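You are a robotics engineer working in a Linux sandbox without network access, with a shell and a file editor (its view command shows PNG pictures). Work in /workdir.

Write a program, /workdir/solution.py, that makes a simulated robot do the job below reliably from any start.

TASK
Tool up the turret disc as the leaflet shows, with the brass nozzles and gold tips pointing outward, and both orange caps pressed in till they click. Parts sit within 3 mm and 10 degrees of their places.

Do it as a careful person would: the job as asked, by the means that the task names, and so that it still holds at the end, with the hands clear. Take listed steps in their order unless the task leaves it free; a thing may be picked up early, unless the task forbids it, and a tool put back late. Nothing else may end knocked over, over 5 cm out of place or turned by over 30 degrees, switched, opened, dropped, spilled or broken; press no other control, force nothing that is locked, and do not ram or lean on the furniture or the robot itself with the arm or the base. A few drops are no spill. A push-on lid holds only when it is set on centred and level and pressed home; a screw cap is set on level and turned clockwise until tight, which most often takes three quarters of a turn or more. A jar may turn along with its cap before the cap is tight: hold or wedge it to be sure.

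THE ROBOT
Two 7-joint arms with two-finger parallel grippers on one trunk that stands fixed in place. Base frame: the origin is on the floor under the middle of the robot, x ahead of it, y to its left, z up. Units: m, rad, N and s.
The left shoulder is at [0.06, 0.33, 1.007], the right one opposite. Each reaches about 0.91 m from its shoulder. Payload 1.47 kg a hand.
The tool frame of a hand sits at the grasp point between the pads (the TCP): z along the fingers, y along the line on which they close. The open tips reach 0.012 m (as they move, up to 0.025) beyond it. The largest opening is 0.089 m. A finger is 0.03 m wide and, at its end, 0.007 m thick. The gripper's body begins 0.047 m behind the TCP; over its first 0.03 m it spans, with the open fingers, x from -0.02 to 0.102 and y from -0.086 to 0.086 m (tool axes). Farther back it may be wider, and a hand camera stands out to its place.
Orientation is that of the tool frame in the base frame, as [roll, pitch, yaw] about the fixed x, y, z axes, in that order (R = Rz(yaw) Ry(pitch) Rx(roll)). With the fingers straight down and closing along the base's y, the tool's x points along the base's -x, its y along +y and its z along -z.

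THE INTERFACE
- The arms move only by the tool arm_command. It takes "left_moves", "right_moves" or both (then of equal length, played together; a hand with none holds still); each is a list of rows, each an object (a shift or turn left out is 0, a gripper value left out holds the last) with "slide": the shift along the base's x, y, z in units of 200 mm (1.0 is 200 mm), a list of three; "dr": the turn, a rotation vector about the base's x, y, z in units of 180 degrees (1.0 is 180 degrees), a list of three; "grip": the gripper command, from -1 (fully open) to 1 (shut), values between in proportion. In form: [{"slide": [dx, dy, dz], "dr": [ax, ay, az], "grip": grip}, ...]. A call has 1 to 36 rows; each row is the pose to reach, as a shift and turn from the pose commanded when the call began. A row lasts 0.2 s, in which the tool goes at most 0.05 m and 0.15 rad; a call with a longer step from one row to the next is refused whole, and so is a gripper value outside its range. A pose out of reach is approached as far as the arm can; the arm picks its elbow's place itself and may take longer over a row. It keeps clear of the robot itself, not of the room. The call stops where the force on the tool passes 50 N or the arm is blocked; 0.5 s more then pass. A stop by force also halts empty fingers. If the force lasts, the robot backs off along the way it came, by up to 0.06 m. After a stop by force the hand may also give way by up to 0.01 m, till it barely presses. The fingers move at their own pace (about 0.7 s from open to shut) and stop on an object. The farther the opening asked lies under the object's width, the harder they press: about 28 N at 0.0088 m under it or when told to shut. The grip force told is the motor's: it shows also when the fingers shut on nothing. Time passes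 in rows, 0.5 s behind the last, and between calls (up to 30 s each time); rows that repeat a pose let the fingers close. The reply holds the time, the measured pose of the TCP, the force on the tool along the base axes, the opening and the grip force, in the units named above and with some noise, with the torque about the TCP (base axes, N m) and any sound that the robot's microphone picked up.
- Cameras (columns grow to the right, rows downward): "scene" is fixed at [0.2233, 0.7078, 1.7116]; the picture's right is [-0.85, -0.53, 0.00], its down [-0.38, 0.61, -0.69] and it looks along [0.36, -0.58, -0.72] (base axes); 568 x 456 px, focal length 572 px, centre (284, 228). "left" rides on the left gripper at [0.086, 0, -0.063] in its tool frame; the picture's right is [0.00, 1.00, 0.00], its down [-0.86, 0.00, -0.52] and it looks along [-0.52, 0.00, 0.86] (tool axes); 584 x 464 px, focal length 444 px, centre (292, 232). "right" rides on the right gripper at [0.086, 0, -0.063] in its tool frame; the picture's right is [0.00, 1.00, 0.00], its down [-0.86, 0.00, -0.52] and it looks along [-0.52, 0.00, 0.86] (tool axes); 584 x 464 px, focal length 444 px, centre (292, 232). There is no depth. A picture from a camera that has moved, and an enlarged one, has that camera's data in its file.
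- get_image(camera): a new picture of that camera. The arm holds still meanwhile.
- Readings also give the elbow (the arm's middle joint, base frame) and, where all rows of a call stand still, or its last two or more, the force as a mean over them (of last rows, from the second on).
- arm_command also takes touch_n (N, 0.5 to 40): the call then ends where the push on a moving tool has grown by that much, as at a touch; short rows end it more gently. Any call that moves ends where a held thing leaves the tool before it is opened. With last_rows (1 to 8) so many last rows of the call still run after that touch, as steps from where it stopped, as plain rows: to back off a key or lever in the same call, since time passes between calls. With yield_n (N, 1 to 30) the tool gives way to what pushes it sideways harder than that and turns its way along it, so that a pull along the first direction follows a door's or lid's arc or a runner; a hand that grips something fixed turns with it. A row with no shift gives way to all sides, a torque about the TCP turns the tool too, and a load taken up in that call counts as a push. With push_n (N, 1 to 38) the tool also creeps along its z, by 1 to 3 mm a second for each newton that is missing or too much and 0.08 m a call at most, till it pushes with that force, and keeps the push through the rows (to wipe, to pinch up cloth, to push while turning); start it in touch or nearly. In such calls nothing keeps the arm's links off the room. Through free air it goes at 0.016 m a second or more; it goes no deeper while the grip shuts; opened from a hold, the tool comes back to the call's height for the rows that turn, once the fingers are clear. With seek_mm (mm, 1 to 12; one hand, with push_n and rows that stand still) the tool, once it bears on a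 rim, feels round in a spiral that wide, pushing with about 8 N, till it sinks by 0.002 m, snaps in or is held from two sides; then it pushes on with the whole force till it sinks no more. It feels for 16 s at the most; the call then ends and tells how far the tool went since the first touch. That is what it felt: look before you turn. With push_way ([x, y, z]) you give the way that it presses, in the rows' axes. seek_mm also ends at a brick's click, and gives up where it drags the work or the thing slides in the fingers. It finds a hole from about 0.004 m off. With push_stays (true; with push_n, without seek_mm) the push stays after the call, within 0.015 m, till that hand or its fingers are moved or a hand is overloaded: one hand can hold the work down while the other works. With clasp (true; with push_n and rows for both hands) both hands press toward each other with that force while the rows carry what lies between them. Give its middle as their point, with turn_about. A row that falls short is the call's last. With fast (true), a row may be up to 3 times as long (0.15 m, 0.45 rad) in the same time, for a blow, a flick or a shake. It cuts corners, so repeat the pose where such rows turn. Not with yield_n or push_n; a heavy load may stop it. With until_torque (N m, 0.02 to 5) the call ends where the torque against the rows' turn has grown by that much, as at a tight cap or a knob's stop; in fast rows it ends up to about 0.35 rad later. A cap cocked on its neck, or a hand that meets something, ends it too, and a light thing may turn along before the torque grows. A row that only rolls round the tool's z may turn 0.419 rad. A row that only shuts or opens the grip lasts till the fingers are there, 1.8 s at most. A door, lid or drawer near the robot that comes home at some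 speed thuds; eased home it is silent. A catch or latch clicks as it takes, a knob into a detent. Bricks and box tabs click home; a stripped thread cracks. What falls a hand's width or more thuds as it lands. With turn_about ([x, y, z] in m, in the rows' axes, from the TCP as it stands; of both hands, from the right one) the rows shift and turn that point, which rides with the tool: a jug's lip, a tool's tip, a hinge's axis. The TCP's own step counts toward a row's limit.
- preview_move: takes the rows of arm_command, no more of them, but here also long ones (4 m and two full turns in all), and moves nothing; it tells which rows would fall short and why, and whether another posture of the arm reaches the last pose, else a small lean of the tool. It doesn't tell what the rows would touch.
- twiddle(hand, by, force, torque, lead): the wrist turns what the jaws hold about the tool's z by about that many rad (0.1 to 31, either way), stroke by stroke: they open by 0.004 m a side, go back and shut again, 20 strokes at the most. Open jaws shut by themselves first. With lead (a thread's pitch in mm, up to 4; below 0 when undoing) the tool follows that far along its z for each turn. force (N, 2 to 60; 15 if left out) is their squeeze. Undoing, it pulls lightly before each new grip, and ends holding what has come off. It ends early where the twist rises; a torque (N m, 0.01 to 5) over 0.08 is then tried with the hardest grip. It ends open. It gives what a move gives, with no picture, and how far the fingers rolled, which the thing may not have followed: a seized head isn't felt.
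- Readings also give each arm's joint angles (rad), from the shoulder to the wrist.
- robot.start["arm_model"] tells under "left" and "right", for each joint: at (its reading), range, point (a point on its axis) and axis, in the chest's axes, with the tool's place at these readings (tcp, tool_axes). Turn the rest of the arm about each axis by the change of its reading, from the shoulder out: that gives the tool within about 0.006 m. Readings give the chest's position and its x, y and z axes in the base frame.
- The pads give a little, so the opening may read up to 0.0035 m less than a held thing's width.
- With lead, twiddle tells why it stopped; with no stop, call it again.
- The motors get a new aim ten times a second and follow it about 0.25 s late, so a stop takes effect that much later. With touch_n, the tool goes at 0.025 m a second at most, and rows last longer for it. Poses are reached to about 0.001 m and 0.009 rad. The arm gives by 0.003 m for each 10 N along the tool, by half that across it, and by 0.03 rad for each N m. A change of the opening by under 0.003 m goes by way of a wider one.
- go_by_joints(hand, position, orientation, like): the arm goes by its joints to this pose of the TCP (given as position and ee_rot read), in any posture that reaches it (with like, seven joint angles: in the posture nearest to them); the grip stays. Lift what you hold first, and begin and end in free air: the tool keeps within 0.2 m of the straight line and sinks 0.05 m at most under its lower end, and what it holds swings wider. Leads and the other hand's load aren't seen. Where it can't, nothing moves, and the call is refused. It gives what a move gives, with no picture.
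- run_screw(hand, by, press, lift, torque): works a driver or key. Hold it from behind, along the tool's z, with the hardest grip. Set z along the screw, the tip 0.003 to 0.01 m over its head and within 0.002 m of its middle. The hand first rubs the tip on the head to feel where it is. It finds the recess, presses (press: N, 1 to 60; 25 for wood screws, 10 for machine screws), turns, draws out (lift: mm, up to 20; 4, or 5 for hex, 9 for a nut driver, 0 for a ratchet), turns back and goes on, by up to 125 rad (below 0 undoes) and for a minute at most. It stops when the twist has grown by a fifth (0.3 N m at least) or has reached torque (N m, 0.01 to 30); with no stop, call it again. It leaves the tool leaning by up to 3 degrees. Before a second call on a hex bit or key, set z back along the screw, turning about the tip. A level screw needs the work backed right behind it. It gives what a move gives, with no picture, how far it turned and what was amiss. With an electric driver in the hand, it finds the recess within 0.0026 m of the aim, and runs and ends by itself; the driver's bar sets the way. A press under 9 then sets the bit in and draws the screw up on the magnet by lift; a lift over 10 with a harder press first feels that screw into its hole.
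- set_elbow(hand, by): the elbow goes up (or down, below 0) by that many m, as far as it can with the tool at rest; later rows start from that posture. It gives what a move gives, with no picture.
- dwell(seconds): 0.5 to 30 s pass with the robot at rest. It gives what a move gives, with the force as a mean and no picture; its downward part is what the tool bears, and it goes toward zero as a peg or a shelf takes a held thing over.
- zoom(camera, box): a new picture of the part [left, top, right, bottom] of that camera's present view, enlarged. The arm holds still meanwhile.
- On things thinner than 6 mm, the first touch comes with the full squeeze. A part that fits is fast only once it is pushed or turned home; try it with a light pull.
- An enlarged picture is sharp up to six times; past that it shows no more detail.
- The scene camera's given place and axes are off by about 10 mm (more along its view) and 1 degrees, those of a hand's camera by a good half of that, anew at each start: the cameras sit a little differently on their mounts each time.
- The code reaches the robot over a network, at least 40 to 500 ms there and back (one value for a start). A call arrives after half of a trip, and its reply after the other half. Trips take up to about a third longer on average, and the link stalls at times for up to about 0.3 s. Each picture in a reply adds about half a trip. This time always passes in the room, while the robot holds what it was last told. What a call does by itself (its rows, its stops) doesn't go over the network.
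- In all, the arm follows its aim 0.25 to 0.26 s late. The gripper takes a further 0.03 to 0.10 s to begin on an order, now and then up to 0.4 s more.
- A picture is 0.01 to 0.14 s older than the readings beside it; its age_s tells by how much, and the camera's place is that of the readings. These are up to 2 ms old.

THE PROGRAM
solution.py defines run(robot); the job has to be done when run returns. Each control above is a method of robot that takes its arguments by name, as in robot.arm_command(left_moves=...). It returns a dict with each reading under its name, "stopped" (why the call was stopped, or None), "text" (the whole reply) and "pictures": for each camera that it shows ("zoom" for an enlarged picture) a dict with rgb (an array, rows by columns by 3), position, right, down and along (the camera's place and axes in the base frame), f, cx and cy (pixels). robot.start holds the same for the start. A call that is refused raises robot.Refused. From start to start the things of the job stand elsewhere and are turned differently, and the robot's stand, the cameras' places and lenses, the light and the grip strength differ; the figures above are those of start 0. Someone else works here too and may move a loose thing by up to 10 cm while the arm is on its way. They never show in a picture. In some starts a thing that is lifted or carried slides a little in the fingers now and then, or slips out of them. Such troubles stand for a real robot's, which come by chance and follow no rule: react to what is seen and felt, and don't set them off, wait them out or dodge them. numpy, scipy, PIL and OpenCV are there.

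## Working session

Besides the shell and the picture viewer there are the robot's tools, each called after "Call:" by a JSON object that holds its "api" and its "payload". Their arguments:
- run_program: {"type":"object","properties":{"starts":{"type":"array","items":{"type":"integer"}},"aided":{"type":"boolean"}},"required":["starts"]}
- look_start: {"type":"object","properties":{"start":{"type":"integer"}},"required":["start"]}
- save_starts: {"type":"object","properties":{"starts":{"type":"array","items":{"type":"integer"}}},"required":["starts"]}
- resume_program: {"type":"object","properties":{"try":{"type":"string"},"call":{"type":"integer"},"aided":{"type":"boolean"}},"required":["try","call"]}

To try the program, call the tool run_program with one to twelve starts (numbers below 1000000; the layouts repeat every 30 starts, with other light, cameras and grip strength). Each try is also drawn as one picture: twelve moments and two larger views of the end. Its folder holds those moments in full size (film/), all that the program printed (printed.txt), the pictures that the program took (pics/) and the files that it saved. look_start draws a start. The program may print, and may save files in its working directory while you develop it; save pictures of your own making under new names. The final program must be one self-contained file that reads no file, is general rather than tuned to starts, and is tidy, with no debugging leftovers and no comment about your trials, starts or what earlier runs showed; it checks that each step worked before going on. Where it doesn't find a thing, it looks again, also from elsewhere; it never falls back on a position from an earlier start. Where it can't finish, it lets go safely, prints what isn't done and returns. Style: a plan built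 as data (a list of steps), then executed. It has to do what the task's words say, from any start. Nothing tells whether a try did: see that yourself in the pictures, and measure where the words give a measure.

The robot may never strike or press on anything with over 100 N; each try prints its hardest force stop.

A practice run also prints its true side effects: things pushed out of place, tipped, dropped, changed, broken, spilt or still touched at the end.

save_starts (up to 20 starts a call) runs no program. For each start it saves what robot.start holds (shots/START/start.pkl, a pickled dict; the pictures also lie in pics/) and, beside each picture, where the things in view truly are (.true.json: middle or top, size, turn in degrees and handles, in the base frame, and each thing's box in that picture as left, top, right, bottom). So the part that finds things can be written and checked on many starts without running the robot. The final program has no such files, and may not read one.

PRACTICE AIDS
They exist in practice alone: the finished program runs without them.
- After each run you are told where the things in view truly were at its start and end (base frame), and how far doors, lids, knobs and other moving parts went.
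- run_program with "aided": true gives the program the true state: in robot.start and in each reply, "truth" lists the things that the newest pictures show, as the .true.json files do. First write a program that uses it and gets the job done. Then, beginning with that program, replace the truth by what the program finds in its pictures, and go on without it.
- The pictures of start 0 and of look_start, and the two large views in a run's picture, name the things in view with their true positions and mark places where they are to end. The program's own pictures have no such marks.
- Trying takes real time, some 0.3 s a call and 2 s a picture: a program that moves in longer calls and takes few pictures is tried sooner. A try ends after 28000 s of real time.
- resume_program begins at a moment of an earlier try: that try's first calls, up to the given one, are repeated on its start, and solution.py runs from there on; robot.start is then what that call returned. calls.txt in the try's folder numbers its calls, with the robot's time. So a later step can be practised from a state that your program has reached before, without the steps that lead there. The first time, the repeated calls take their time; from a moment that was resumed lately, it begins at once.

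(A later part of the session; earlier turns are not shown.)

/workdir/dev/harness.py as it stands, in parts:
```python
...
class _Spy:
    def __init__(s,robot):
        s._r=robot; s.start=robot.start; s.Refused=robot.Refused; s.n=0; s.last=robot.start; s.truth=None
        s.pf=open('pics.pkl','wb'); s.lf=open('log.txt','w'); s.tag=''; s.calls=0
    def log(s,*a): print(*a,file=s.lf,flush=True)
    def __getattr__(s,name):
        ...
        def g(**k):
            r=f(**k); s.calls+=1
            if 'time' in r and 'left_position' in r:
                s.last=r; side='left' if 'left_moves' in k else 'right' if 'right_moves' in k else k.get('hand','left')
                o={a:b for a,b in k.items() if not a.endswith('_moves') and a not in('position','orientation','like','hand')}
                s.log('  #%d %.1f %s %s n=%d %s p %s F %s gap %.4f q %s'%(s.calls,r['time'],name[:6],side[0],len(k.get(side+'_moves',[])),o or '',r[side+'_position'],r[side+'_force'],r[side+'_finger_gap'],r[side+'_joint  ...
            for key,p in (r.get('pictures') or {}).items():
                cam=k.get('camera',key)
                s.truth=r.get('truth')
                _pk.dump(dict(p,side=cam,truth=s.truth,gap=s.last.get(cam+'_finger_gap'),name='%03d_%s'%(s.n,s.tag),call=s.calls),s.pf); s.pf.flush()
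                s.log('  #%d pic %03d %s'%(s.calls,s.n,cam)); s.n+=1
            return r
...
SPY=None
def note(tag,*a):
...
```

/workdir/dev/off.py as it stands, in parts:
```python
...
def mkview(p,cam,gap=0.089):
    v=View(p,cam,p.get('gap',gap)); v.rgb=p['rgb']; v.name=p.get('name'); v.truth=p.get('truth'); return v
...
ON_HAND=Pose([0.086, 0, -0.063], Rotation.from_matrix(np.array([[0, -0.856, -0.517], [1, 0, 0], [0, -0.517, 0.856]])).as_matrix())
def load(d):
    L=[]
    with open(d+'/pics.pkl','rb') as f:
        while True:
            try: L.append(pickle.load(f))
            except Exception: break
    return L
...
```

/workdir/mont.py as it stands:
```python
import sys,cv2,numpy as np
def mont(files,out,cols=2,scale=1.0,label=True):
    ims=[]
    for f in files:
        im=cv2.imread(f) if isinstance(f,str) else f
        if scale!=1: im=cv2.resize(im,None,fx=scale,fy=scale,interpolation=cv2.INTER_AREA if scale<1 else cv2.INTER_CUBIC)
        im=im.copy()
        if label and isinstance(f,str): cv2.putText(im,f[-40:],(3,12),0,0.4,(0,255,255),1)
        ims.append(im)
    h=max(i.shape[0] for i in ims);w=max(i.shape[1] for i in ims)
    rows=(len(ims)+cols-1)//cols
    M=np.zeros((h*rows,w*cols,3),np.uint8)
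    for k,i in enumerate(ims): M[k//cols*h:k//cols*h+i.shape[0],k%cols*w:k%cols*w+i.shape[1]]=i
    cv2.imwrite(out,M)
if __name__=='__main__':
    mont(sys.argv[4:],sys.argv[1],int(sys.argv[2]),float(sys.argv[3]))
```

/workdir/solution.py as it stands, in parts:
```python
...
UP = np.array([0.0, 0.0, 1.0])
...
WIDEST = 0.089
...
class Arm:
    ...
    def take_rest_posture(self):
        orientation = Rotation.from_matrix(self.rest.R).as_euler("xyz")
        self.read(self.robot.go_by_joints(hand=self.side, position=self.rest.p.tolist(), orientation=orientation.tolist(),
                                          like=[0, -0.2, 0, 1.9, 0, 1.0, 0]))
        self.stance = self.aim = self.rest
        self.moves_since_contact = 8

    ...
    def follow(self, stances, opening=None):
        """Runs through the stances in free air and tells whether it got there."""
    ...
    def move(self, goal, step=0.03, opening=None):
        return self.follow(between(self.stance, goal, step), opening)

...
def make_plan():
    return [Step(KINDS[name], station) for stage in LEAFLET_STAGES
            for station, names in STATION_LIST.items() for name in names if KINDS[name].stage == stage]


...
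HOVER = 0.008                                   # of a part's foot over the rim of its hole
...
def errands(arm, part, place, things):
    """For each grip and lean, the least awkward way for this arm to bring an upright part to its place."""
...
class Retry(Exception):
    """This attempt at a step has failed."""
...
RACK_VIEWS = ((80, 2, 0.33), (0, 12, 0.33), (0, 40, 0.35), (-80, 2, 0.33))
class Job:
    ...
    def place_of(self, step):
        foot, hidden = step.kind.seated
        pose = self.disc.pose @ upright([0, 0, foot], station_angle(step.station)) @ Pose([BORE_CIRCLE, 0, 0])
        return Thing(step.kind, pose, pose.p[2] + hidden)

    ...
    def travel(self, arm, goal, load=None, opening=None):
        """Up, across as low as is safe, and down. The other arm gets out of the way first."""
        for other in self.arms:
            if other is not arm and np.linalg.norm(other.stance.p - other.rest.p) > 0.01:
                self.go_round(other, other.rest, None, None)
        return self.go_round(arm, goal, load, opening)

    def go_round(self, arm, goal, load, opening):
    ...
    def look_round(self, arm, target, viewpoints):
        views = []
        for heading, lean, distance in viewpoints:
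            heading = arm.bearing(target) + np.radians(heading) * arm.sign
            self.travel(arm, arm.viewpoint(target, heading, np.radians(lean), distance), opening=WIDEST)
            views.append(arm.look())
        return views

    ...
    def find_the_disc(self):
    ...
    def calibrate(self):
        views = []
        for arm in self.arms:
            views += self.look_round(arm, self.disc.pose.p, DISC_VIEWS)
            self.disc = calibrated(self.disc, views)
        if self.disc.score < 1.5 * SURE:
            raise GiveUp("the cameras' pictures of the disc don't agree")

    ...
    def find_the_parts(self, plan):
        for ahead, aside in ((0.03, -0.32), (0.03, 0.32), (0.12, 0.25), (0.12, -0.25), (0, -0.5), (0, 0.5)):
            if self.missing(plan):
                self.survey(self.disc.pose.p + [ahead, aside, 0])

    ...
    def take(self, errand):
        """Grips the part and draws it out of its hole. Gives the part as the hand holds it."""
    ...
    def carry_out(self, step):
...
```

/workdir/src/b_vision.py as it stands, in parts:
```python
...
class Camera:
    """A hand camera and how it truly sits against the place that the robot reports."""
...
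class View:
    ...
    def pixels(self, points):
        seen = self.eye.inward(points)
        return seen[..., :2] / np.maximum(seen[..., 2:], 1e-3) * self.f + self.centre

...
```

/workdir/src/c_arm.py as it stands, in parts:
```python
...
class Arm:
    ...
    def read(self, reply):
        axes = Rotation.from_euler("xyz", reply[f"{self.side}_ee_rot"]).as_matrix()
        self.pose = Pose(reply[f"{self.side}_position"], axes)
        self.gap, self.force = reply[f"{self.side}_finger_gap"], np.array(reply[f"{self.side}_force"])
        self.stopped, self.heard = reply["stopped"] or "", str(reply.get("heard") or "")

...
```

```bash
cd /workdir && cat > /tmp/v.py <<'E'
exec(open('dev/off.py').read())
L=load('runs/015_start4'); ims=[L[i]['rgb'][...,::-1] for i in (74,75,76,77)]
L=load('runs/015_start10'); l=[p for p in L if 'lost' in p['name']]; print([p['name'] for p in l]); ims+=[l[i]['rgb'][...,::-1] for i in (0,5)]
mont(ims,'pics/a.png',3,0.9)
E
python /tmp/v.py
```

```text
['023_lost', '024_lost', '025_lost', '026_lost', '077_lost', '078_lost', '079_lost', '080_lost']
```

View /workdir/pics/a.png

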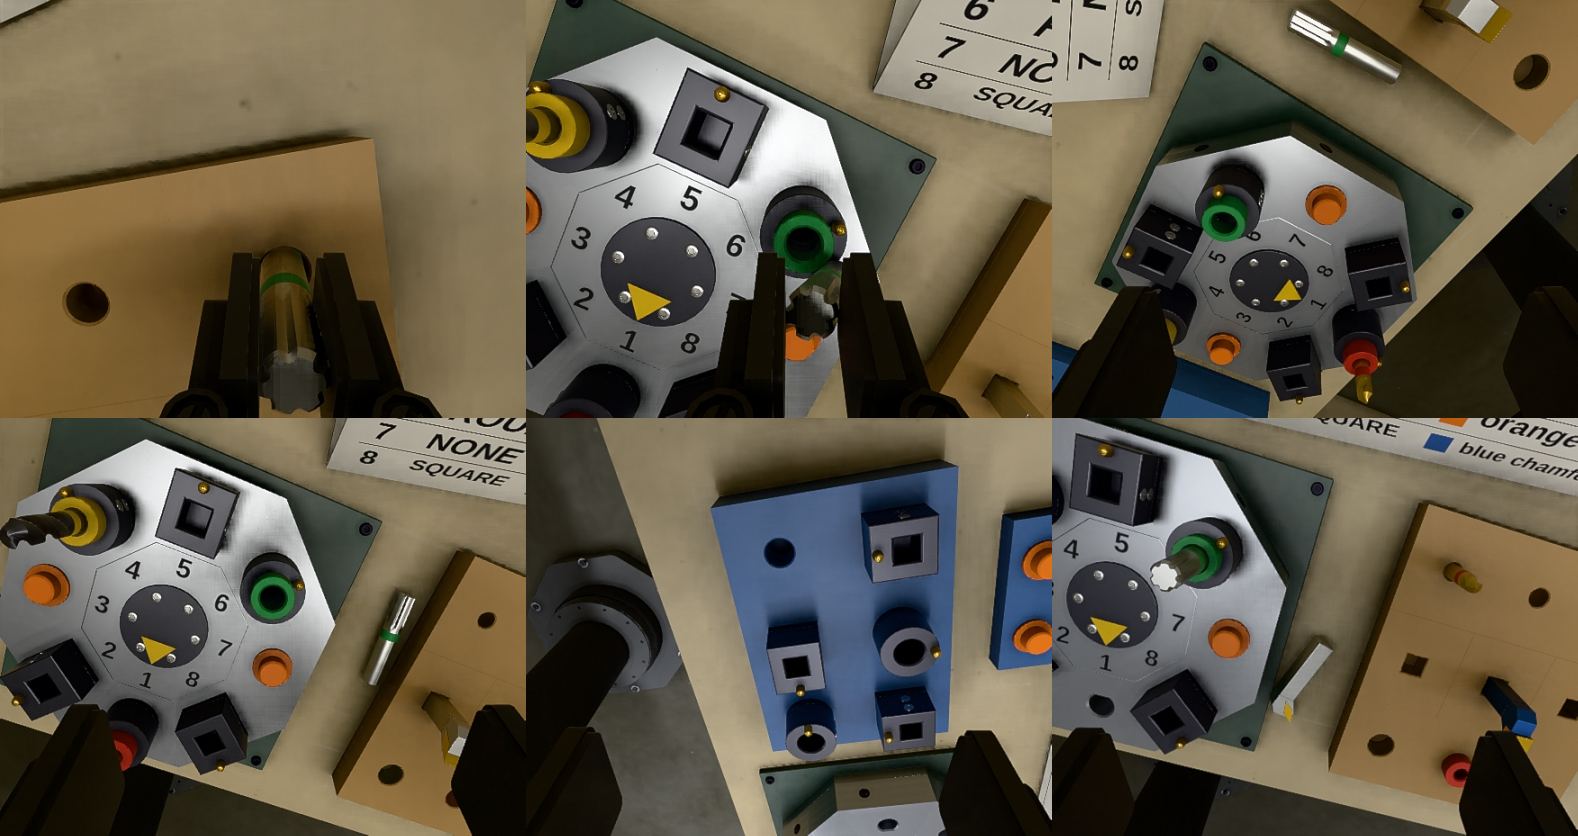

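```bash
cd /workdir && cat > /tmp/v.py <<'E'
exec(open('dev/off.py').read())
s=pickle.load(open('shots/0/start.pkl','rb'))
m=s['arm_model']['left']
print(m if not isinstance(m,dict) else '\n'.join('%s: %s'%(k,v) for k,v in m.items()))
L=load('runs/015_start10'); l=[p for p in L if 'lost' in p['name']]
for t in l[-1]['truth']:
    if t['tilt']>3 or 'holder' not in t['name']: print(t)
E
python /tmp/v.py | cut -c1-900 | head -40
```

```text
at: [-0.93427, -0.26721, 0.14067, 2.12564, 0.03857, 1.2809, 2.33211]
range: [[-3.05433, 3.05433], [-2.02458, 2.05949], [-3.05433, 3.05433], [-0.05236, 3.15905], [-3.05433, 3.05433], [-1.65806, 3.10669], [-3.05433, 3.05433]]
point: [[0.06, 0.33, 0.0], [0.06, 0.33, 0.0], [0.014, 0.2678, 0.2826], [0.0497, 0.3037, 0.2963], [0.2936, 0.5553, 0.2726], [0.2936, 0.5553, 0.2726], [0.346, 0.6103, 0.1756]]
axis: [[0.0, 0.0, -1.0], [-0.8042, 0.5944, 0.0], [0.1569, 0.2123, -0.9645], [-0.7158, 0.6974, 0.037], [-0.6611, -0.6937, 0.2859], [-0.7239, 0.6899, 0.0001], [0.0, -0.0001, 1.0]]
slides: [False, False, False, False, False, False, False]
tcp: [0.346, 0.6103, 0.0258]
tool_axes: [[-1.0, 0.0, 0.0], [0.0, 1.0, 0.0001], [0.0, 0.0001, -1.0]]
{'name': 'round holder', 'centre': [0.652, 0.529, 0.773], 'size': [0.044, 0.044, 0.066], 'yaw': 143.0, 'tilt': 180, 'foot_top_z': [0.74, 0.806]}
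{'name': 'red sleeve', 'centre': [0.585, -0.32, 0.768], 'size': [0.028, 0.028, 0.036], 'yaw': -90.0, 'tilt': 0, 'foot_top_z': [0.75, 0.786]}
{'name': 'spot drill', 'centre': [0.755, -0.245, 0.785], 'size': [0.012, 0.012, 0.075], 'yaw': -90.0, 'tilt': 0, 'foot_top_z': [0.748, 0.823]}
{'name': 'yellow sleeve', 'centre': [0.724, 0.064, 0.826], 'size': [0.028, 0.028, 0.036], 'yaw': -46.0, 'tilt': 0, 'foot_top_z': [0.808, 0.844]}
{'name': 'twist drill', 'centre': [0.724, 0.064, 0.856], 'size': [0.014, 0.014, 0.105], 'yaw': -55.0, 'tilt': 0, 'foot_top_z': [0.804, 0.909]}
{'name': 'green sleeve', 'centre': [0.724, -0.064, 0.826], 'size': [0.028, 0.028, 0.036], 'yaw': -105.0, 'tilt': 0, 'foot_top_z': [0.808, 0.844]}
{'name': 'reamer', 'centre': [0.724, -0.064, 0.849], 'size': [0.016, 0.016, 0.09], 'yaw': -52.0, 'tilt': 0, 'foot_top_z': [0.804, 0.894]}
{'name': 'roughing tool', 'centre': [0.592, 0.068, 0.846], 'size': [0.029, 0.017, 0.085], 'yaw': 135.0, 'tilt': 0, 'foot_top_z': [0.804, 0.889]}
{'name': 'finishing tool', 'centre': [0.619, -0.159, 0.75], 'size': [0.029, 0.017, 0.085], 'yaw': -111.0, 'tilt': 87, 'foot_top_z': [0.735, 0.765]}
{'name': 'chamfering tool', 'centre': [0.663, -0.32, 0.79], 'size': [0.029, 0.017, 0.085], 'yaw': 180.0, 'tilt': 0, 'foot_top_z': [0.748, 0.833]}
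{'name': 'blanking cap', 'centre': [0.66, 0.09, 0.798], 'size': [0.031, 0.031, 0.028], 'yaw': 140.0, 'tilt': 0, 'foot_top_z': [0.784, 0.812]}
```

```bash
cd /workdir && cat >> dev/harness.py <<'E'
def inject(robot,name,f,k):
    """Dev only: lets the held part fall at a random row of a long move."""
    side='left' if 'left_moves' in k else 'right'; rows=k[side+'_moves']; n=robot.drop_rows
    if n>=len(rows): robot.drop_rows-=len(rows); return f(**k)
    robot.drop_rows=None; gap=robot.last[side+'_finger_gap']
    rows=[dict(r) for r in rows[:n+3]]; rows[n]['grip']=1-2*(gap+0.008)/WIDEST
    rows+=[dict(rows[-1],grip=rows[n]['grip'])]*2+[dict(rows[-1],grip=1.0)]*2
    r=dict(f(**{side+'_moves':rows})); r['stopped']='stopped: the held thing left the tool (forced)'; return r
E
python - <<'E'
import re
s=open('/workdir/dev/harness.py').read()
s=s.replace("r=f(**k); s.calls+=1","r=inject(s,name,f,k) if name=='arm_command' and s.drop_rows is not None and len(k)==1 else f(**k); s.calls+=1").replace("s.calls=0","s.calls=0; s.drop_rows=None")
open('/workdir/dev/harness.py','w').write(s)
E
cat > dev/e10.py <<'E'
def run(robot):
    global SPY
    robot=SPY=_Spy(robot); job=Job(robot); plan=make_plan()
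    rng=np.random.default_rng(int(abs(robot.start['left_position'][0])*1e4+robot.start['pictures']['scene']['f']*100))
    mode=rng.integers(3)
    for a in job.arms: a.take_rest_posture()
    job.find_the_disc(); job.calibrate(); job.find_the_parts(plan)
    note('disc',job.disc); _pk.dump({a.side:(a.camera.on_hand.p,a.camera.on_hand.R,a.camera.mount) for a in job.arms},open('cams.pkl','wb'))
    stage=None; bad=set(); states=[]
    for step in plan:
        early=step.kind.stage in('holder','cap')
        if mode==0 and not early: break
        drop=(mode==0) or not early
        if step.kind.stage!=stage:
            stage=step.kind.stage
            for a in job.arms:
                if stage in('holder','turning tool'):
                    job.go_round(a,a.rest,None,None); a.take_rest_posture()
        robot.tag='work'
        try:
            if not drop: job.carry_out(step); continue
            place=job.place_of(step)
            options=[e for part in job.loose if part.kind is step.kind for arm in job.arms for e in errands(arm,part,place,job.things)]
            e=min(options,key=lambda e:e.cost); note('errand',step,e); arm=e.arm
            load,ref=job.take(e)
            robot.drop_rows=int(rng.integers(2,20))
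            job.travel(arm,e.put+UP*(place.floor-place.pose.p[2]+HOVER),load)
            if robot.drop_rows is not None: robot.drop_rows=0; arm.follow([arm.stance]*2)
            raise Retry('dropped')
        except Retry as ex:
            robot.drop_rows=None
            arm=min(job.arms,key=lambda a:-np.linalg.norm(a.stance.p-a.rest.p)); at=arm.pose.p.copy(); robot.dwell(seconds=3)
            name={'cap':'blanking cap'}.get(step.kind.name,step.kind.name)
            known=[t.middle for t in job.things]+[np.array(s['true']['centre']) for s in states if s['true']]
            def pick(T): return [t for t in T or [] if t['name']==name and min(np.linalg.norm(np.array(t['centre'])-k) for k in known)>0.008]
            p=np.array([max(at[0],0.62),at[1],0.78]); first=robot.n; robot.tag='lost'
            vs=job.look_round(arm,p,RACK_VIEWS[:1]); T=pick(robot.truth)
            for v in RACK_VIEWS[1:]: job.look_round(arm,p,[v]); T+=pick(robot.truth)
            if not T:
                robot.get_image(camera='scene'); T=pick(robot.truth)
            if T and np.linalg.norm(np.array(T[0]['centre'])[:2]-p[:2])>0.1 and T[0]['centre'][2]>0.7:
                p[:2]=np.array(T[0]['centre'])[:2]+rng.uniform(-0.05,0.05,2); p[0]=np.clip(p[0],0.6,0.78); first=robot.n
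                arm=min(job.arms,key=lambda a:np.linalg.norm(a.shoulder-p)); job.look_round(arm,p,RACK_VIEWS)
            t=T[0] if T else None
            note('DROP',step,at,t and (t['centre'],t['yaw'],t['tilt']))
            states.append(dict(kind=step.kind.name,at=at,true=t,target=p.copy(),first=first,things=[(x.kind.name,x.pose.p,x.pose.R,x.floor) for x in job.things]))
            _pk.dump(states,open('states.pkl','wb'))
        except GiveUp as e:
            print(step,e); note('GIVEUP',step,e); return
    robot.get_image(camera='scene')
E
cat src/[a-z]_*.py dev/harness.py dev/e10.py > solution.py && python -c "import solution"
```

```text
(no output)
```

Call:
{"api": "run_program", "payload": {"starts": [1,3,5,7,8,9,11,12], "aided": true}}

```text
start 1: the program ran to its end; ended at 602 s after 217 calls; force stops 0; side effects: none; picture: runs/016_start1/film.png
truly, at the start (base frame, m): round holder middle [0.598, 0.4, 0.781], turned 180.0 degrees; square holder middle [0.598, 0.318, 0.781], turned -90.0 degrees; round holder middle [0.598, 0.24, 0.781], turned 90.0 degrees; square holder middle [0.681, 0.4, 0.781], turned 180.0 degrees; round holder middle [0.683, 0.32, 0.781], turned 0.0 degrees; square holder middle [0.681, 0.24, 0.781], turned 180.0 degrees; red sleeve middle [0.585, -0.32, 0.768], turned -90.0 degrees; spot drill middle [0.755, -0.245, 0.785], turned -90.0 degrees; yellow sleeve middle [0.585, -0.395, 0.768], turned -90.0 degrees; twist drill middle [0.755, -0.32, 0.8], turned -90.0 degrees; green sleeve middle [0.585, -0.245, 0.768], turned -90.0 degrees; reamer middle [0.755, -0.395, 0.793], turned -90.0 degrees; roughing tool middle [0.663, -0.395, 0.79], turned 180.0 degrees; finishing tool middle [0.663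, -0.245, 0.79], turned 180.0 degrees; chamfering tool middle [0.663, -0.32, 0.79], turned 180.0 degrees; blanking cap middle [0.8, 0.355, 0.762], turned 180.0 degrees
truly, at the end (base frame, m): round holder middle [0.626, 0.276, 0.802], turned -80.0 degrees; square holder middle [0.601, 0.31, 0.8], turned -98.0 degrees; round holder middle [0.724, 0.063, 0.797], turned 43.0 degrees; square holder middle [0.681, 0.4, 0.781], turned 162.0 degrees; round holder middle [0.678, 0.325, 0.798], turned 22.0 degrees; square holder middle [0.589, -0.05, 0.818], turned -152.0 degrees; red sleeve middle [0.585, -0.32, 0.768], turned -90.0 degrees; spot drill middle [0.755, -0.245, 0.785], turned -90.0 degrees; yellow sleeve middle [0.585, -0.395, 0.768], turned -90.0 degrees; twist drill middle [0.755, -0.32, 0.8], turned -90.0 degrees; green sleeve middle [0.585, -0.245, 0.768], turned -90.0 degrees; reamer middle [0.755, -0.395, 0.793], turned -90.0 degrees; roughing tool middle [0.663, -0.395, 0.79], turned 180.0 degrees; finishing tool middle [0.663, -0.245, 0.79], turned 180.0 degrees; chamfering tool middle [0.663, -0.32, 0.79], turned 180.0 degrees; blanking cap middle [0.785, 0.314, 0.774], turned 179.0 degrees

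start 3: the program ran to its end; ended at 773 s after 351 calls; force stops 0; side effects: tu sleeve on the floor; picture: runs/016_start3/film.png
truly, at the start (base frame, m): round holder middle [0.598, 0.4, 0.781], turned 180.0 degrees; square holder middle [0.598, 0.318, 0.781], turned -90.0 degrees; round holder middle [0.598, 0.24, 0.781], turned 90.0 degrees; square holder middle [0.681, 0.4, 0.781], turned 180.0 degrees; round holder middle [0.683, 0.32, 0.781], turned 0.0 degrees; square holder middle [0.681, 0.24, 0.781], turned 180.0 degrees; spot drill middle [0.755, -0.245, 0.785], turned -90.0 degrees; yellow sleeve middle [0.585, -0.395, 0.768], turned -90.0 degrees; twist drill middle [0.755, -0.32, 0.8], turned -90.0 degrees; green sleeve middle [0.585, -0.245, 0.768], turned -90.0 degrees; reamer middle [0.755, -0.395, 0.793], turned -90.0 degrees; roughing tool middle [0.663, -0.395, 0.79], turned 180.0 degrees; finishing tool middle [0.663, -0.245, 0.79], turned 180.0 degrees; chamfering tool middle [0.663, -0.32, 0.79], turned 180.0 degrees; blanking cap middle [0.8, 0.355, 0.762], turned 180.0 degrees; blanking cap middle [0.8, 0.285, 0.762], turned 180.0 degrees
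truly, at the end (base frame, m): round holder middle [0.57, 0.0, 0.797], turned -180.0 degrees; square holder middle [0.752, 0.0, 0.797], turned 0.0 degrees; round holder middle [0.723, 0.064, 0.797], turned 46.0 degrees; square holder middle [0.595, 0.065, 0.797], turned 135.0 degrees; round holder middle [0.724, -0.064, 0.797], turned -45.0 degrees; square holder middle [0.595, -0.065, 0.797], turned -136.0 degrees; red sleeve middle [0.549, -0.157, 0.753], turned -157.0 degrees; spot drill middle [0.666, -0.179, 0.746], turned 89.0 degrees; twist drill middle [0.806, 0.137, 0.747], turned -3.0 degrees; green sleeve middle [0.577, -0.258, 0.784], turned -78.0 degrees; reamer middle [0.744, -0.15, 0.754], turned 11.0 degrees; roughing tool middle [0.524, -0.199, 0.754], turned -108.0 degrees; finishing tool middle [0.739, -0.229, 0.787], turned 13.0 degrees; chamfering tool middle [0.708, -0.32, 0.78], turned 80.0 degrees; blanking cap middle [0.66, 0.09, 0.798], turned 140.0 degrees; blanking cap middle [0.66, -0.09, 0.798], turned 159.0 degrees

start 5: the program ran to its end; ended at 560 s after 216 calls; force stops 0; side effects: tu holder on the floor; picture: runs/016_start5/film.png
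truly, at the start (base frame, m): round holder middle [0.598, 0.4, 0.781], turned 180.0 degrees; square holder middle [0.598, 0.318, 0.781], turned -90.0 degrees; round holder middle [0.598, 0.24, 0.781], turned 90.0 degrees; square holder middle [0.681, 0.4, 0.781], turned 180.0 degrees; round holder middle [0.683, 0.32, 0.781], turned 0.0 degrees; square holder middle [0.681, 0.24, 0.781], turned 180.0 degrees; red sleeve middle [0.585, -0.32, 0.768], turned -90.0 degrees; spot drill middle [0.755, -0.245, 0.785], turned -90.0 degrees; yellow sleeve middle [0.585, -0.395, 0.768], turned -90.0 degrees; twist drill middle [0.755, -0.32, 0.8], turned -90.0 degrees; green sleeve middle [0.585, -0.245, 0.768], turned -90.0 degrees; reamer middle [0.755, -0.395, 0.793], turned -90.0 degrees; roughing tool middle [0.663, -0.395, 0.79], turned 180.0 degrees; finishing tool middle [0.663, -0.245, 0.79], turned 180.0 degrees; chamfering tool middle [0.663, -0.32, 0.79], turned 180.0 degrees; blanking cap middle [0.8, 0.355, 0.762], turned 180.0 degrees
truly, at the end (base frame, m): round holder middle [0.555, -0.066, 0.818], turned -58.0 degrees; square holder middle [0.761, -0.019, 0.816], turned 30.0 degrees; round holder middle [0.698, -0.063, 0.818], turned 19.0 degrees; square holder middle [0.109, -0.262, 0.033], turned 25.0 degrees; round holder middle [0.683, 0.319, 0.781], turned 5.0 degrees; square holder middle [0.551, 0.045, 0.818], turned -51.0 degrees; red sleeve middle [0.585, -0.32, 0.768], turned -90.0 degrees; spot drill middle [0.755, -0.245, 0.785], turned -90.0 degrees; yellow sleeve middle [0.585, -0.395, 0.768], turned -90.0 degrees; twist drill middle [0.755, -0.32, 0.8], turned -90.0 degrees; green sleeve middle [0.585, -0.245, 0.768], turned -90.0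 degrees; roughing tool middle [0.663, -0.395, 0.79], turned 180.0 degrees; finishing tool middle [0.663, -0.245, 0.79], turned 180.0 degrees; chamfering tool middle [0.663, -0.32, 0.79], turned 180.0 degrees; blanking cap middle [0.81, 0.335, 0.775], turned -147.0 degrees; blanking cap middle [0.63, -0.061, 0.81], turned 33.0 degrees

start 7: the program ran to its end; ended at 799 s after 365 calls; force stops 0; side effects: tu sleeve on the floor; tu turner on the floor; picture: runs/016_start7/film.png
truly, at the start (base frame, m): round holder middle [0.598, 0.4, 0.781], turned 180.0 degrees; square holder middle [0.598, 0.318, 0.781], turned -90.0 degrees; round holder middle [0.598, 0.24, 0.781], turned 90.0 degrees; square holder middle [0.681, 0.4, 0.781], turned 180.0 degrees; round holder middle [0.683, 0.32, 0.781], turned 0.0 degrees; square holder middle [0.681, 0.24, 0.781], turned 180.0 degrees; red sleeve middle [0.585, -0.32, 0.768], turned -90.0 degrees; spot drill middle [0.755, -0.245, 0.785], turned -90.0 degrees; yellow sleeve middle [0.585, -0.395, 0.768], turned -90.0 degrees; twist drill middle [0.755, -0.32, 0.8], turned -90.0 degrees; green sleeve middle [0.585, -0.245, 0.768], turned -90.0 degrees; reamer middle [0.755, -0.395, 0.793], turned -90.0 degrees; roughing tool middle [0.663, -0.395, 0.79], turned 180.0 degrees; finishing tool middle [0.663, -0.245, 0.79], turned 180.0 degrees; chamfering tool middle [0.663, -0.32, 0.79], turned 180.0 degrees; blanking cap middle [0.8, 0.355, 0.762], turned 180.0 degrees
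truly, at the end (base frame, m): round holder middle [0.57, 0.0, 0.797], turned 179.0 degrees; square holder middle [0.752, 0.0, 0.797], turned 0.0 degrees; round holder middle [0.724, 0.064, 0.797], turned 46.0 degrees; square holder middle [0.595, 0.065, 0.797], turned 135.0 degrees; round holder middle [0.724, -0.064, 0.797], turned -46.0 degrees; square holder middle [0.595, -0.065, 0.797], turned -135.0 degrees; spot drill middle [0.734, -0.214, 0.809], turned -84.0 degrees; yellow sleeve middle [0.585, -0.403, 0.781], turned -36.0 degrees; twist drill middle [0.779, -0.221, 0.779], turned -27.0 degrees; green sleeve middle [0.678, -0.184, 0.758], turned 112.0 degrees; reamer middle [0.74, -0.322, 0.78], turned -11.0 degrees; roughing tool middle [0.571, -0.469, 0.754], turned -133.0 degrees; finishing tool middle [0.656, -0.234, 0.814], turned 172.0 degrees; chamfering tool middle [0.338, 0.016, 0.008], turned 158.0 degrees; blanking cap middle [0.66, 0.09, 0.798], turned 140.0 degrees; blanking cap middle [0.66, -0.09, 0.798], turned 131.0 degrees

start 8: the program ran to its end; ended at 866 s after 366 calls; force stops 0; side effects: none; picture: runs/016_start8/film.png
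truly, at the start (base frame, m): round holder middle [0.598, 0.4, 0.781], turned 180.0 degrees; square holder middle [0.598, 0.318, 0.781], turned -90.0 degrees; round holder middle [0.598, 0.24, 0.781], turned 90.0 degrees; square holder middle [0.681, 0.4, 0.781], turned 180.0 degrees; round holder middle [0.683, 0.32, 0.781], turned 0.0 degrees; square holder middle [0.681, 0.24, 0.781], turned 180.0 degrees; red sleeve middle [0.585, -0.32, 0.768], turned -90.0 degrees; spot drill middle [0.755, -0.245, 0.785], turned -90.0 degrees; yellow sleeve middle [0.585, -0.395, 0.768], turned -90.0 degrees; twist drill middle [0.755, -0.32, 0.8], turned -90.0 degrees; green sleeve middle [0.585, -0.245, 0.768], turned -90.0 degrees; reamer middle [0.755, -0.395, 0.793], turned -90.0 degrees; roughing tool middle [0.663, -0.395, 0.79], turned 180.0 degrees; finishing tool middle [0.663, -0.245, 0.79], turned 180.0 degrees; chamfering tool middle [0.663, -0.32, 0.79], turned 180.0 degrees; blanking cap middle [0.8, 0.355, 0.762], turned 180.0 degrees
truly, at the end (base frame, m): square holder middle [0.752, 0.0, 0.797], turned 0.0 degrees; round holder middle [0.724, 0.063, 0.797], turned 45.0 degrees; square holder middle [0.595, 0.065, 0.797], turned 135.0 degrees; round holder middle [0.724, -0.064, 0.797], turned -48.0 degrees; square holder middle [0.595, -0.065, 0.797], turned -134.0 degrees; red sleeve middle [0.585, -0.31, 0.783], turned 98.0 degrees; spot drill middle [0.688, -0.199, 0.746], turned -90.0 degrees; yellow sleeve middle [0.59, -0.39, 0.781], turned -75.0 degrees; twist drill middle [0.851, 0.234, 0.747], turned 2.0 degrees; green sleeve middle [0.716, -0.065, 0.84], turned -96.0 degrees; reamer middle [0.779, -0.159, 0.753], turned -155.0 degrees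; roughing tool middle [0.659, 0.065, 0.804], turned 113.0 degrees; finishing tool middle [0.708, -0.186, 0.748], turned -87.0 degrees; chamfering tool middle [0.536, -0.274, 0.771], turned 0.0 degrees; blanking cap middle [0.66, 0.09, 0.798], turned 141.0 degrees; blanking cap middle [0.66, -0.09, 0.798], turned 130.0 degrees

start 9: the program ran to its end; ended at 744 s after 338 calls; force stops 0; side effects: none; picture: runs/016_start9/film.png
truly, at the start (base frame, m): round holder middle [0.598, 0.4, 0.781], turned 180.0 degrees; square holder middle [0.598, 0.318, 0.781], turned -90.0 degrees; round holder middle [0.598, 0.24, 0.781], turned 90.0 degrees; square holder middle [0.681, 0.4, 0.781], turned 180.0 degrees; round holder middle [0.683, 0.32, 0.781], turned 0.0 degrees; square holder middle [0.681, 0.24, 0.781], turned 180.0 degrees; red sleeve middle [0.585, -0.32, 0.768], turned -90.0 degrees; spot drill middle [0.755, -0.245, 0.785], turned -90.0 degrees; yellow sleeve middle [0.585, -0.395, 0.768], turned -90.0 degrees; twist drill middle [0.755, -0.32, 0.8], turned -90.0 degrees; green sleeve middle [0.585, -0.245, 0.768], turned -90.0 degrees; reamer middle [0.755, -0.395, 0.793], turned -90.0 degrees; roughing tool middle [0.663, -0.395, 0.79], turned 180.0 degrees; finishing tool middle [0.663, -0.245, 0.79], turned 180.0 degrees; chamfering tool middle [0.663, -0.32, 0.79], turned 180.0 degrees; blanking cap middle [0.8, 0.355, 0.762], turned 180.0 degrees
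truly, at the end (base frame, m): round holder middle [0.57, 0.0, 0.797], turned 180.0 degrees; square holder middle [0.752, -0.001, 0.797], turned -1.0 degrees; round holder middle [0.724, 0.063, 0.797], turned 45.0 degrees; square holder middle [0.595, 0.065, 0.797], turned 135.0 degrees; round holder middle [0.723, -0.064, 0.797], turned -46.0 degrees; square holder middle [0.595, -0.065, 0.797], turned -135.0 degrees; red sleeve middle [0.57, 0.0, 0.826], turned -72.0 degrees; spot drill middle [0.641, -0.022, 0.805], turned 39.0 degrees; yellow sleeve middle [0.58, -0.401, 0.781], turned -69.0 degrees; twist drill middle [0.771, -0.362, 0.779], turned -159.0 degrees; green sleeve middle [0.715, -0.07, 0.848], turned -117.0 degrees; reamer middle [0.731, -0.169, 0.748], turned -87.0 degrees; roughing tool middle [0.603, -0.167, 0.749], turned 83.0 degrees; finishing tool middle [0.731, -0.257, 0.78], turned 84.0 degrees; chamfering tool middle [0.665, -0.164, 0.759], turned -60.0 degrees; blanking cap middle [0.66, -0.09, 0.798], turned 159.0 degrees

start 11: the program ran to its end; ended at 588 s after 216 calls; force stops 0; side effects: tu holder on the floor; picture: runs/016_start11/film.png
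truly, at the start (base frame, m): round holder middle [0.598, 0.4, 0.781], turned 180.0 degrees; square holder middle [0.598, 0.318, 0.781], turned -90.0 degrees; round holder middle [0.598, 0.24, 0.781], turned 90.0 degrees; square holder middle [0.681, 0.4, 0.781], turned 180.0 degrees; round holder middle [0.683, 0.32, 0.781], turned 0.0 degrees; square holder middle [0.681, 0.24, 0.781], turned 180.0 degrees; red sleeve middle [0.585, -0.32, 0.768], turned -90.0 degrees; spot drill middle [0.755, -0.245, 0.785], turned -90.0 degrees; yellow sleeve middle [0.585, -0.395, 0.768], turned -90.0 degrees; twist drill middle [0.755, -0.32, 0.8], turned -90.0 degrees; green sleeve middle [0.585, -0.245, 0.768], turned -90.0 degrees; reamer middle [0.755, -0.395, 0.793], turned -90.0 degrees; roughing tool middle [0.663, -0.395, 0.79], turned 180.0 degrees; finishing tool middle [0.663, -0.245, 0.79], turned 180.0 degrees; chamfering tool middle [0.663, -0.32, 0.79], turned 180.0 degrees; blanking cap middle [0.8, 0.355, 0.762], turned 180.0 degrees
truly, at the end (base frame, m): round holder middle [0.574, 0.058, 0.829], turned 180.0 degrees; square holder middle [0.646, 0.196, 0.788], turned 174.0 degrees; round holder middle [0.605, 0.157, 0.777], turned -91.0 degrees; round holder middle [0.679, 0.154, 0.762], turned -29.0 degrees; square holder middle [0.595, -0.065, 0.797], turned -135.0 degrees; red sleeve middle [0.585, -0.32, 0.768], turned -90.0 degrees; spot drill middle [0.755, -0.245, 0.785], turned -90.0 degrees; yellow sleeve middle [0.585, -0.395, 0.768], turned -90.0 degrees; twist drill middle [0.755, -0.32, 0.8], turned -90.0 degrees; green sleeve middle [0.585, -0.245, 0.768], turned -90.0 degrees; reamer middle [0.755, -0.395, 0.793], turned -90.0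 degrees; roughing tool middle [0.663, -0.395, 0.79], turned 180.0 degrees; finishing tool middle [0.663, -0.245, 0.79], turned 180.0 degrees; chamfering tool middle [0.663, -0.32, 0.79], turned 180.0 degrees; blanking cap middle [0.741, 0.438, 0.754], turned -18.0 degrees; blanking cap middle [0.728, -0.065, 0.806], turned -68.0 degrees

start 12: the program ran to its end; ended at 674 s after 245 calls; force stops 0; side effects: tu holder on the floor; tu holder on the floor; picture: runs/016_start12/film.png
truly, at the start (base frame, m): round holder middle [0.598, 0.4, 0.781], turned 180.0 degrees; square holder middle [0.598, 0.318, 0.781], turned -90.0 degrees; round holder middle [0.598, 0.24, 0.781], turned 90.0 degrees; square holder middle [0.681, 0.4, 0.781], turned 180.0 degrees; round holder middle [0.683, 0.32, 0.781], turned 0.0 degrees; square holder middle [0.681, 0.24, 0.781], turned 180.0 degrees; red sleeve middle [0.585, -0.32, 0.768], turned -90.0 degrees; spot drill middle [0.755, -0.245, 0.785], turned -90.0 degrees; yellow sleeve middle [0.585, -0.395, 0.768], turned -90.0 degrees; twist drill middle [0.755, -0.32, 0.8], turned -90.0 degrees; green sleeve middle [0.585, -0.245, 0.768], turned -90.0 degrees; reamer middle [0.755, -0.395, 0.793], turned -90.0 degrees; roughing tool middle [0.663, -0.395, 0.79], turned 180.0 degrees; finishing tool middle [0.663, -0.245, 0.79], turned 180.0 degrees; chamfering tool middle [0.663, -0.32, 0.79], turned 180.0 degrees; blanking cap middle [0.8, 0.355, 0.762], turned 180.0 degrees
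truly, at the end (base frame, m): round holder middle [0.311, -0.205, 0.033], turned 122.0 degrees; square holder middle [-0.099, 0.887, 0.02], turned -14.0 degrees; round holder middle [0.726, 0.167, 0.762], turned -74.0 degrees; square holder middle [0.661, 0.421, 0.8], turned 136.0 degrees; round holder middle [0.639, 0.368, 0.802], turned -79.0 degrees; square holder middle [0.653, 0.296, 0.8], turned -162.0 degrees; red sleeve middle [0.585, -0.32, 0.768], turned -90.0 degrees; spot drill middle [0.755, -0.245, 0.785], turned -90.0 degrees; yellow sleeve middle [0.585, -0.395, 0.768], turned -90.0 degrees; twist drill middle [0.755, -0.32, 0.8], turned -90.0 degrees; green sleeve middle [0.585, -0.245, 0.768], turned -90.0 degrees; reamer middle [0.755, -0.395, 0.793], turned -90.0 degrees; roughing tool middle [0.663, -0.395, 0.79], turned 180.0 degrees; finishing tool middle [0.663, -0.245, 0.79], turned 180.0 degrees; chamfering tool middle [0.663, -0.32, 0.79], turned 180.0 degrees; blanking cap middle [0.839, 0.08, 0.754], turned -105.0 degrees
```

```bash
cd /workdir && cat > /tmp/v.py <<'E'
exec(open('dev/off.py').read())
ims=[]
for d in sorted(glob.glob('runs/016_*')):
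    S=pickle.load(open(d+'/states.pkl','rb')); L=load(d); C=pickle.load(open(d+'/cams.pkl','rb'))
    for s in S:
        t=s['true']
        print(d[9:],'%-16s'%s['kind'],'at',s['at'].round(2),t and (t['centre'],t['tilt']))
        if t and t['centre'][2]>0.7:
            p=L[s['first']+1]; cam=Camera(ON_HAND); cam.mount=C[p['side']][2]; v=mkview(p,cam)
            c=v.pixels(np.array(t['centre']))
            im=cv2.getRectSubPix(np.ascontiguousarray(v.rgb[...,::-1]),(190,190),(float(c[0]),float(c[1]))); cv2.putText(im,d[14:]+' '+s['kind'][:9]+' %d'%t['tilt'],(2,10),0,0.4,(0,255,255),1); ims.append(im)
mont(ims,'pics/a.png',9,1)
E
python /tmp/v.py
```

```text
start1 round holder     at [0.59 0.3  0.91] ([0.622, 0.284, 0.802], 90)
start1 square holder    at [0.67 0.36 0.91] ([0.681, 0.4, 0.781], 0)
start1 round holder     at [0.72 0.06 0.87] ([0.724, 0.063, 0.797], 0)
start1 square holder    at [0.6  0.31 0.91] ([0.601, 0.31, 0.8], 20)
start1 round holder     at [0.68 0.3  0.91] ([0.625, 0.276, 0.802], 90)
start1 square holder    at [ 0.59 -0.06  0.88] ([0.589, -0.05, 0.818], 90)
start1 cap              at [0.74 0.24 0.86] ([0.787, 0.326, 0.774], 0)
start1 cap              at [0.76 0.19 0.87] ([0.785, 0.314, 0.774], 55)
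start11 round holder     at [0.57 0.   0.91] ([0.574, 0.058, 0.829], 0)
start11 square holder    at [0.61 0.11 0.91] ([0.761, -0.932, 0.02], 90)
start11 round holder     at [0.66 0.15 0.88] ([0.612, 0.159, 0.777], 168)
start11 square holder    at [0.66 0.2  0.91] ([0.636, 0.199, 0.803], 104)
start11 round holder     at [0.7  0.13 0.91] ([0.668, 0.157, 0.762], 90)
start11 square holder    at [ 0.6  -0.06  0.87] ([0.646, 0.196, 0.788], 94)
start11 cap              at [0.74 0.24 0.86] ([0.786, 0.319, 0.774], 0)
start11 cap              at [ 0.66 -0.08  0.86] ([0.741, 0.438, 0.754], 180)
start12 round holder     at [0.57 0.   0.91] ([0.311, -0.205, 0.033], 180)
start12 square holder    at [0.67 0.35 0.91] ([0.662, 0.418, 0.8], 90)
start12 round holder     at [0.72 0.06 0.88] ([0.726, 0.167, 0.762], 90)
start12 square holder    at [0.61 0.28 0.91] ([-0.099, 0.887, 0.02], 90)
start12 round holder     at [0.7  0.17 0.91] ([0.644, 0.35, 0.802], 89)
start12 square holder    at [0.66 0.16 0.88] ([0.653, 0.296, 0.8], 90)
start12 cap              at [0.68 0.14 0.86] ([0.839, 0.08, 0.754], 54)
start12 cap              at [0.69 0.01 0.86] ([0.881, 0.221, 0.755], 114)
start3 red sleeve       at [ 0.57 -0.08  0.91] ([0.576, -0.168, 0.753], 81)
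start3 yellow sleeve    at [ 0.59 -0.36  0.92] None
start3 green sleeve     at [ 0.62 -0.2   0.91] ([0.574, -0.258, 0.784], 74)
start3 spot drill       at [ 0.64 -0.09  0.94] ([0.666, -0.179, 0.746], 90)
start3 twist drill      at [0.72 0.06 0.95] ([0.806, 0.137, 0.747], 90)
start3 reamer           at [ 0.73 -0.14  0.94] ([0.74, -0.22, 0.817], 0)
start3 roughing tool    at [ 0.62 -0.04  0.95] ([0.524, -0.199, 0.754], 90)
start3 finishing tool   at [ 0.67 -0.24  0.93] ([0.739, -0.229, 0.787], 90)
start3 chamfering tool  at [ 0.67 -0.3   0.94] ([0.708, -0.32, 0.78], 89)
start5 round holder     at [ 0.57 -0.    0.9 ] ([0.569, 0.019, 0.829], 0)
start5 square holder    at [0.59 0.07 0.87] ([0.582, 0.079, 0.829], 0)
start5 round holder     at [0.72 0.06 0.87] ([0.612, 0.009, 0.818], 90)
start5 square holder    at [0.75 0.   0.91] ([0.736, 0.037, 0.829], 0)
start5 round holder     at [0.69 0.23 0.91] ([0.71, 0.007, 0.818], 90)
start5 square holder    at [ 0.6  -0.06  0.88] ([0.109, -0.262, 0.033], 180)
start5 cap              at [0.79 0.35 0.86] ([0.81, 0.335, 0.775], 114)
start5 cap              at [ 0.66 -0.09  0.86] None
start7 red sleeve       at [ 0.57 -0.    0.91] ([0.799, 0.205, 0.018], 180)
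start7 yellow sleeve    at [ 0.59 -0.38  0.92] ([0.589, -0.401, 0.781], 57)
start7 green sleeve     at [ 0.72 -0.07  0.91] ([0.678, -0.184, 0.758], 180)
start7 spot drill       at [ 0.68 -0.15  0.94] ([0.734, -0.214, 0.809], 0)
start7 twist drill      at [ 0.74 -0.17  0.95] ([0.751, -0.27, 0.824], 0)
start7 reamer           at [ 0.73 -0.17  0.94] ([0.74, -0.322, 0.78], 90)
start7 roughing tool    at [ 0.67 -0.33  0.94] ([0.571, -0.469, 0.754], 90)
start7 finishing tool   at [ 0.68 -0.22  0.93] ([0.656, -0.234, 0.814], 0)
start7 chamfering tool  at [ 0.6  -0.06  0.93] ([0.338, 0.016, 0.008], 90)
start8 red sleeve       at [ 0.58 -0.2   0.91] ([0.585, -0.31, 0.783], 102)
start8 yellow sleeve    at [ 0.59 -0.36  0.91] ([0.59, -0.39, 0.781], 56)
start8 green sleeve     at [ 0.72 -0.06  0.89] ([0.716, -0.065, 0.84], 60)
start8 spot drill       at [ 0.68 -0.15  0.93] ([0.689, -0.195, 0.746], 90)
start8 twist drill      at [0.72 0.06 0.94] ([0.851, 0.234, 0.747], 90)
start8 reamer           at [ 0.72 -0.06  0.93] ([0.774, -0.161, 0.753], 84)
start8 roughing tool    at [0.6  0.05 0.94] ([0.659, 0.065, 0.804], 90)
start8 finishing tool   at [ 0.69 -0.17  0.93] ([0.708, -0.186, 0.748], 89)
start8 chamfering tool  at [ 0.64 -0.17  0.94] ([0.536, -0.274, 0.771], 112)
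start9 red sleeve       at [ 0.57 -0.    0.89] ([0.57, 0.0, 0.826], 0)
start9 yellow sleeve    at [ 0.58 -0.39  0.91] ([0.58, -0.401, 0.781], 56)
start9 green sleeve     at [ 0.72 -0.06  0.9 ] ([0.715, -0.07, 0.848], 0)
start9 spot drill       at [ 0.58 -0.02  0.94] ([0.641, -0.022, 0.805], 90)
start9 twist drill      at [ 0.75 -0.24  0.95] ([0.771, -0.362, 0.779], 90)
start9 reamer           at [ 0.73 -0.14  0.94] ([0.739, -0.237, 0.817], 0)
start9 roughing tool    at [ 0.64 -0.15  0.95] ([0.606, -0.164, 0.748], 90)
start9 finishing tool   at [ 0.68 -0.22  0.93] ([0.731, -0.257, 0.78], 89)
start9 chamfering tool  at [ 0.62 -0.14  0.94] ([0.665, -0.164, 0.759], 98)
```

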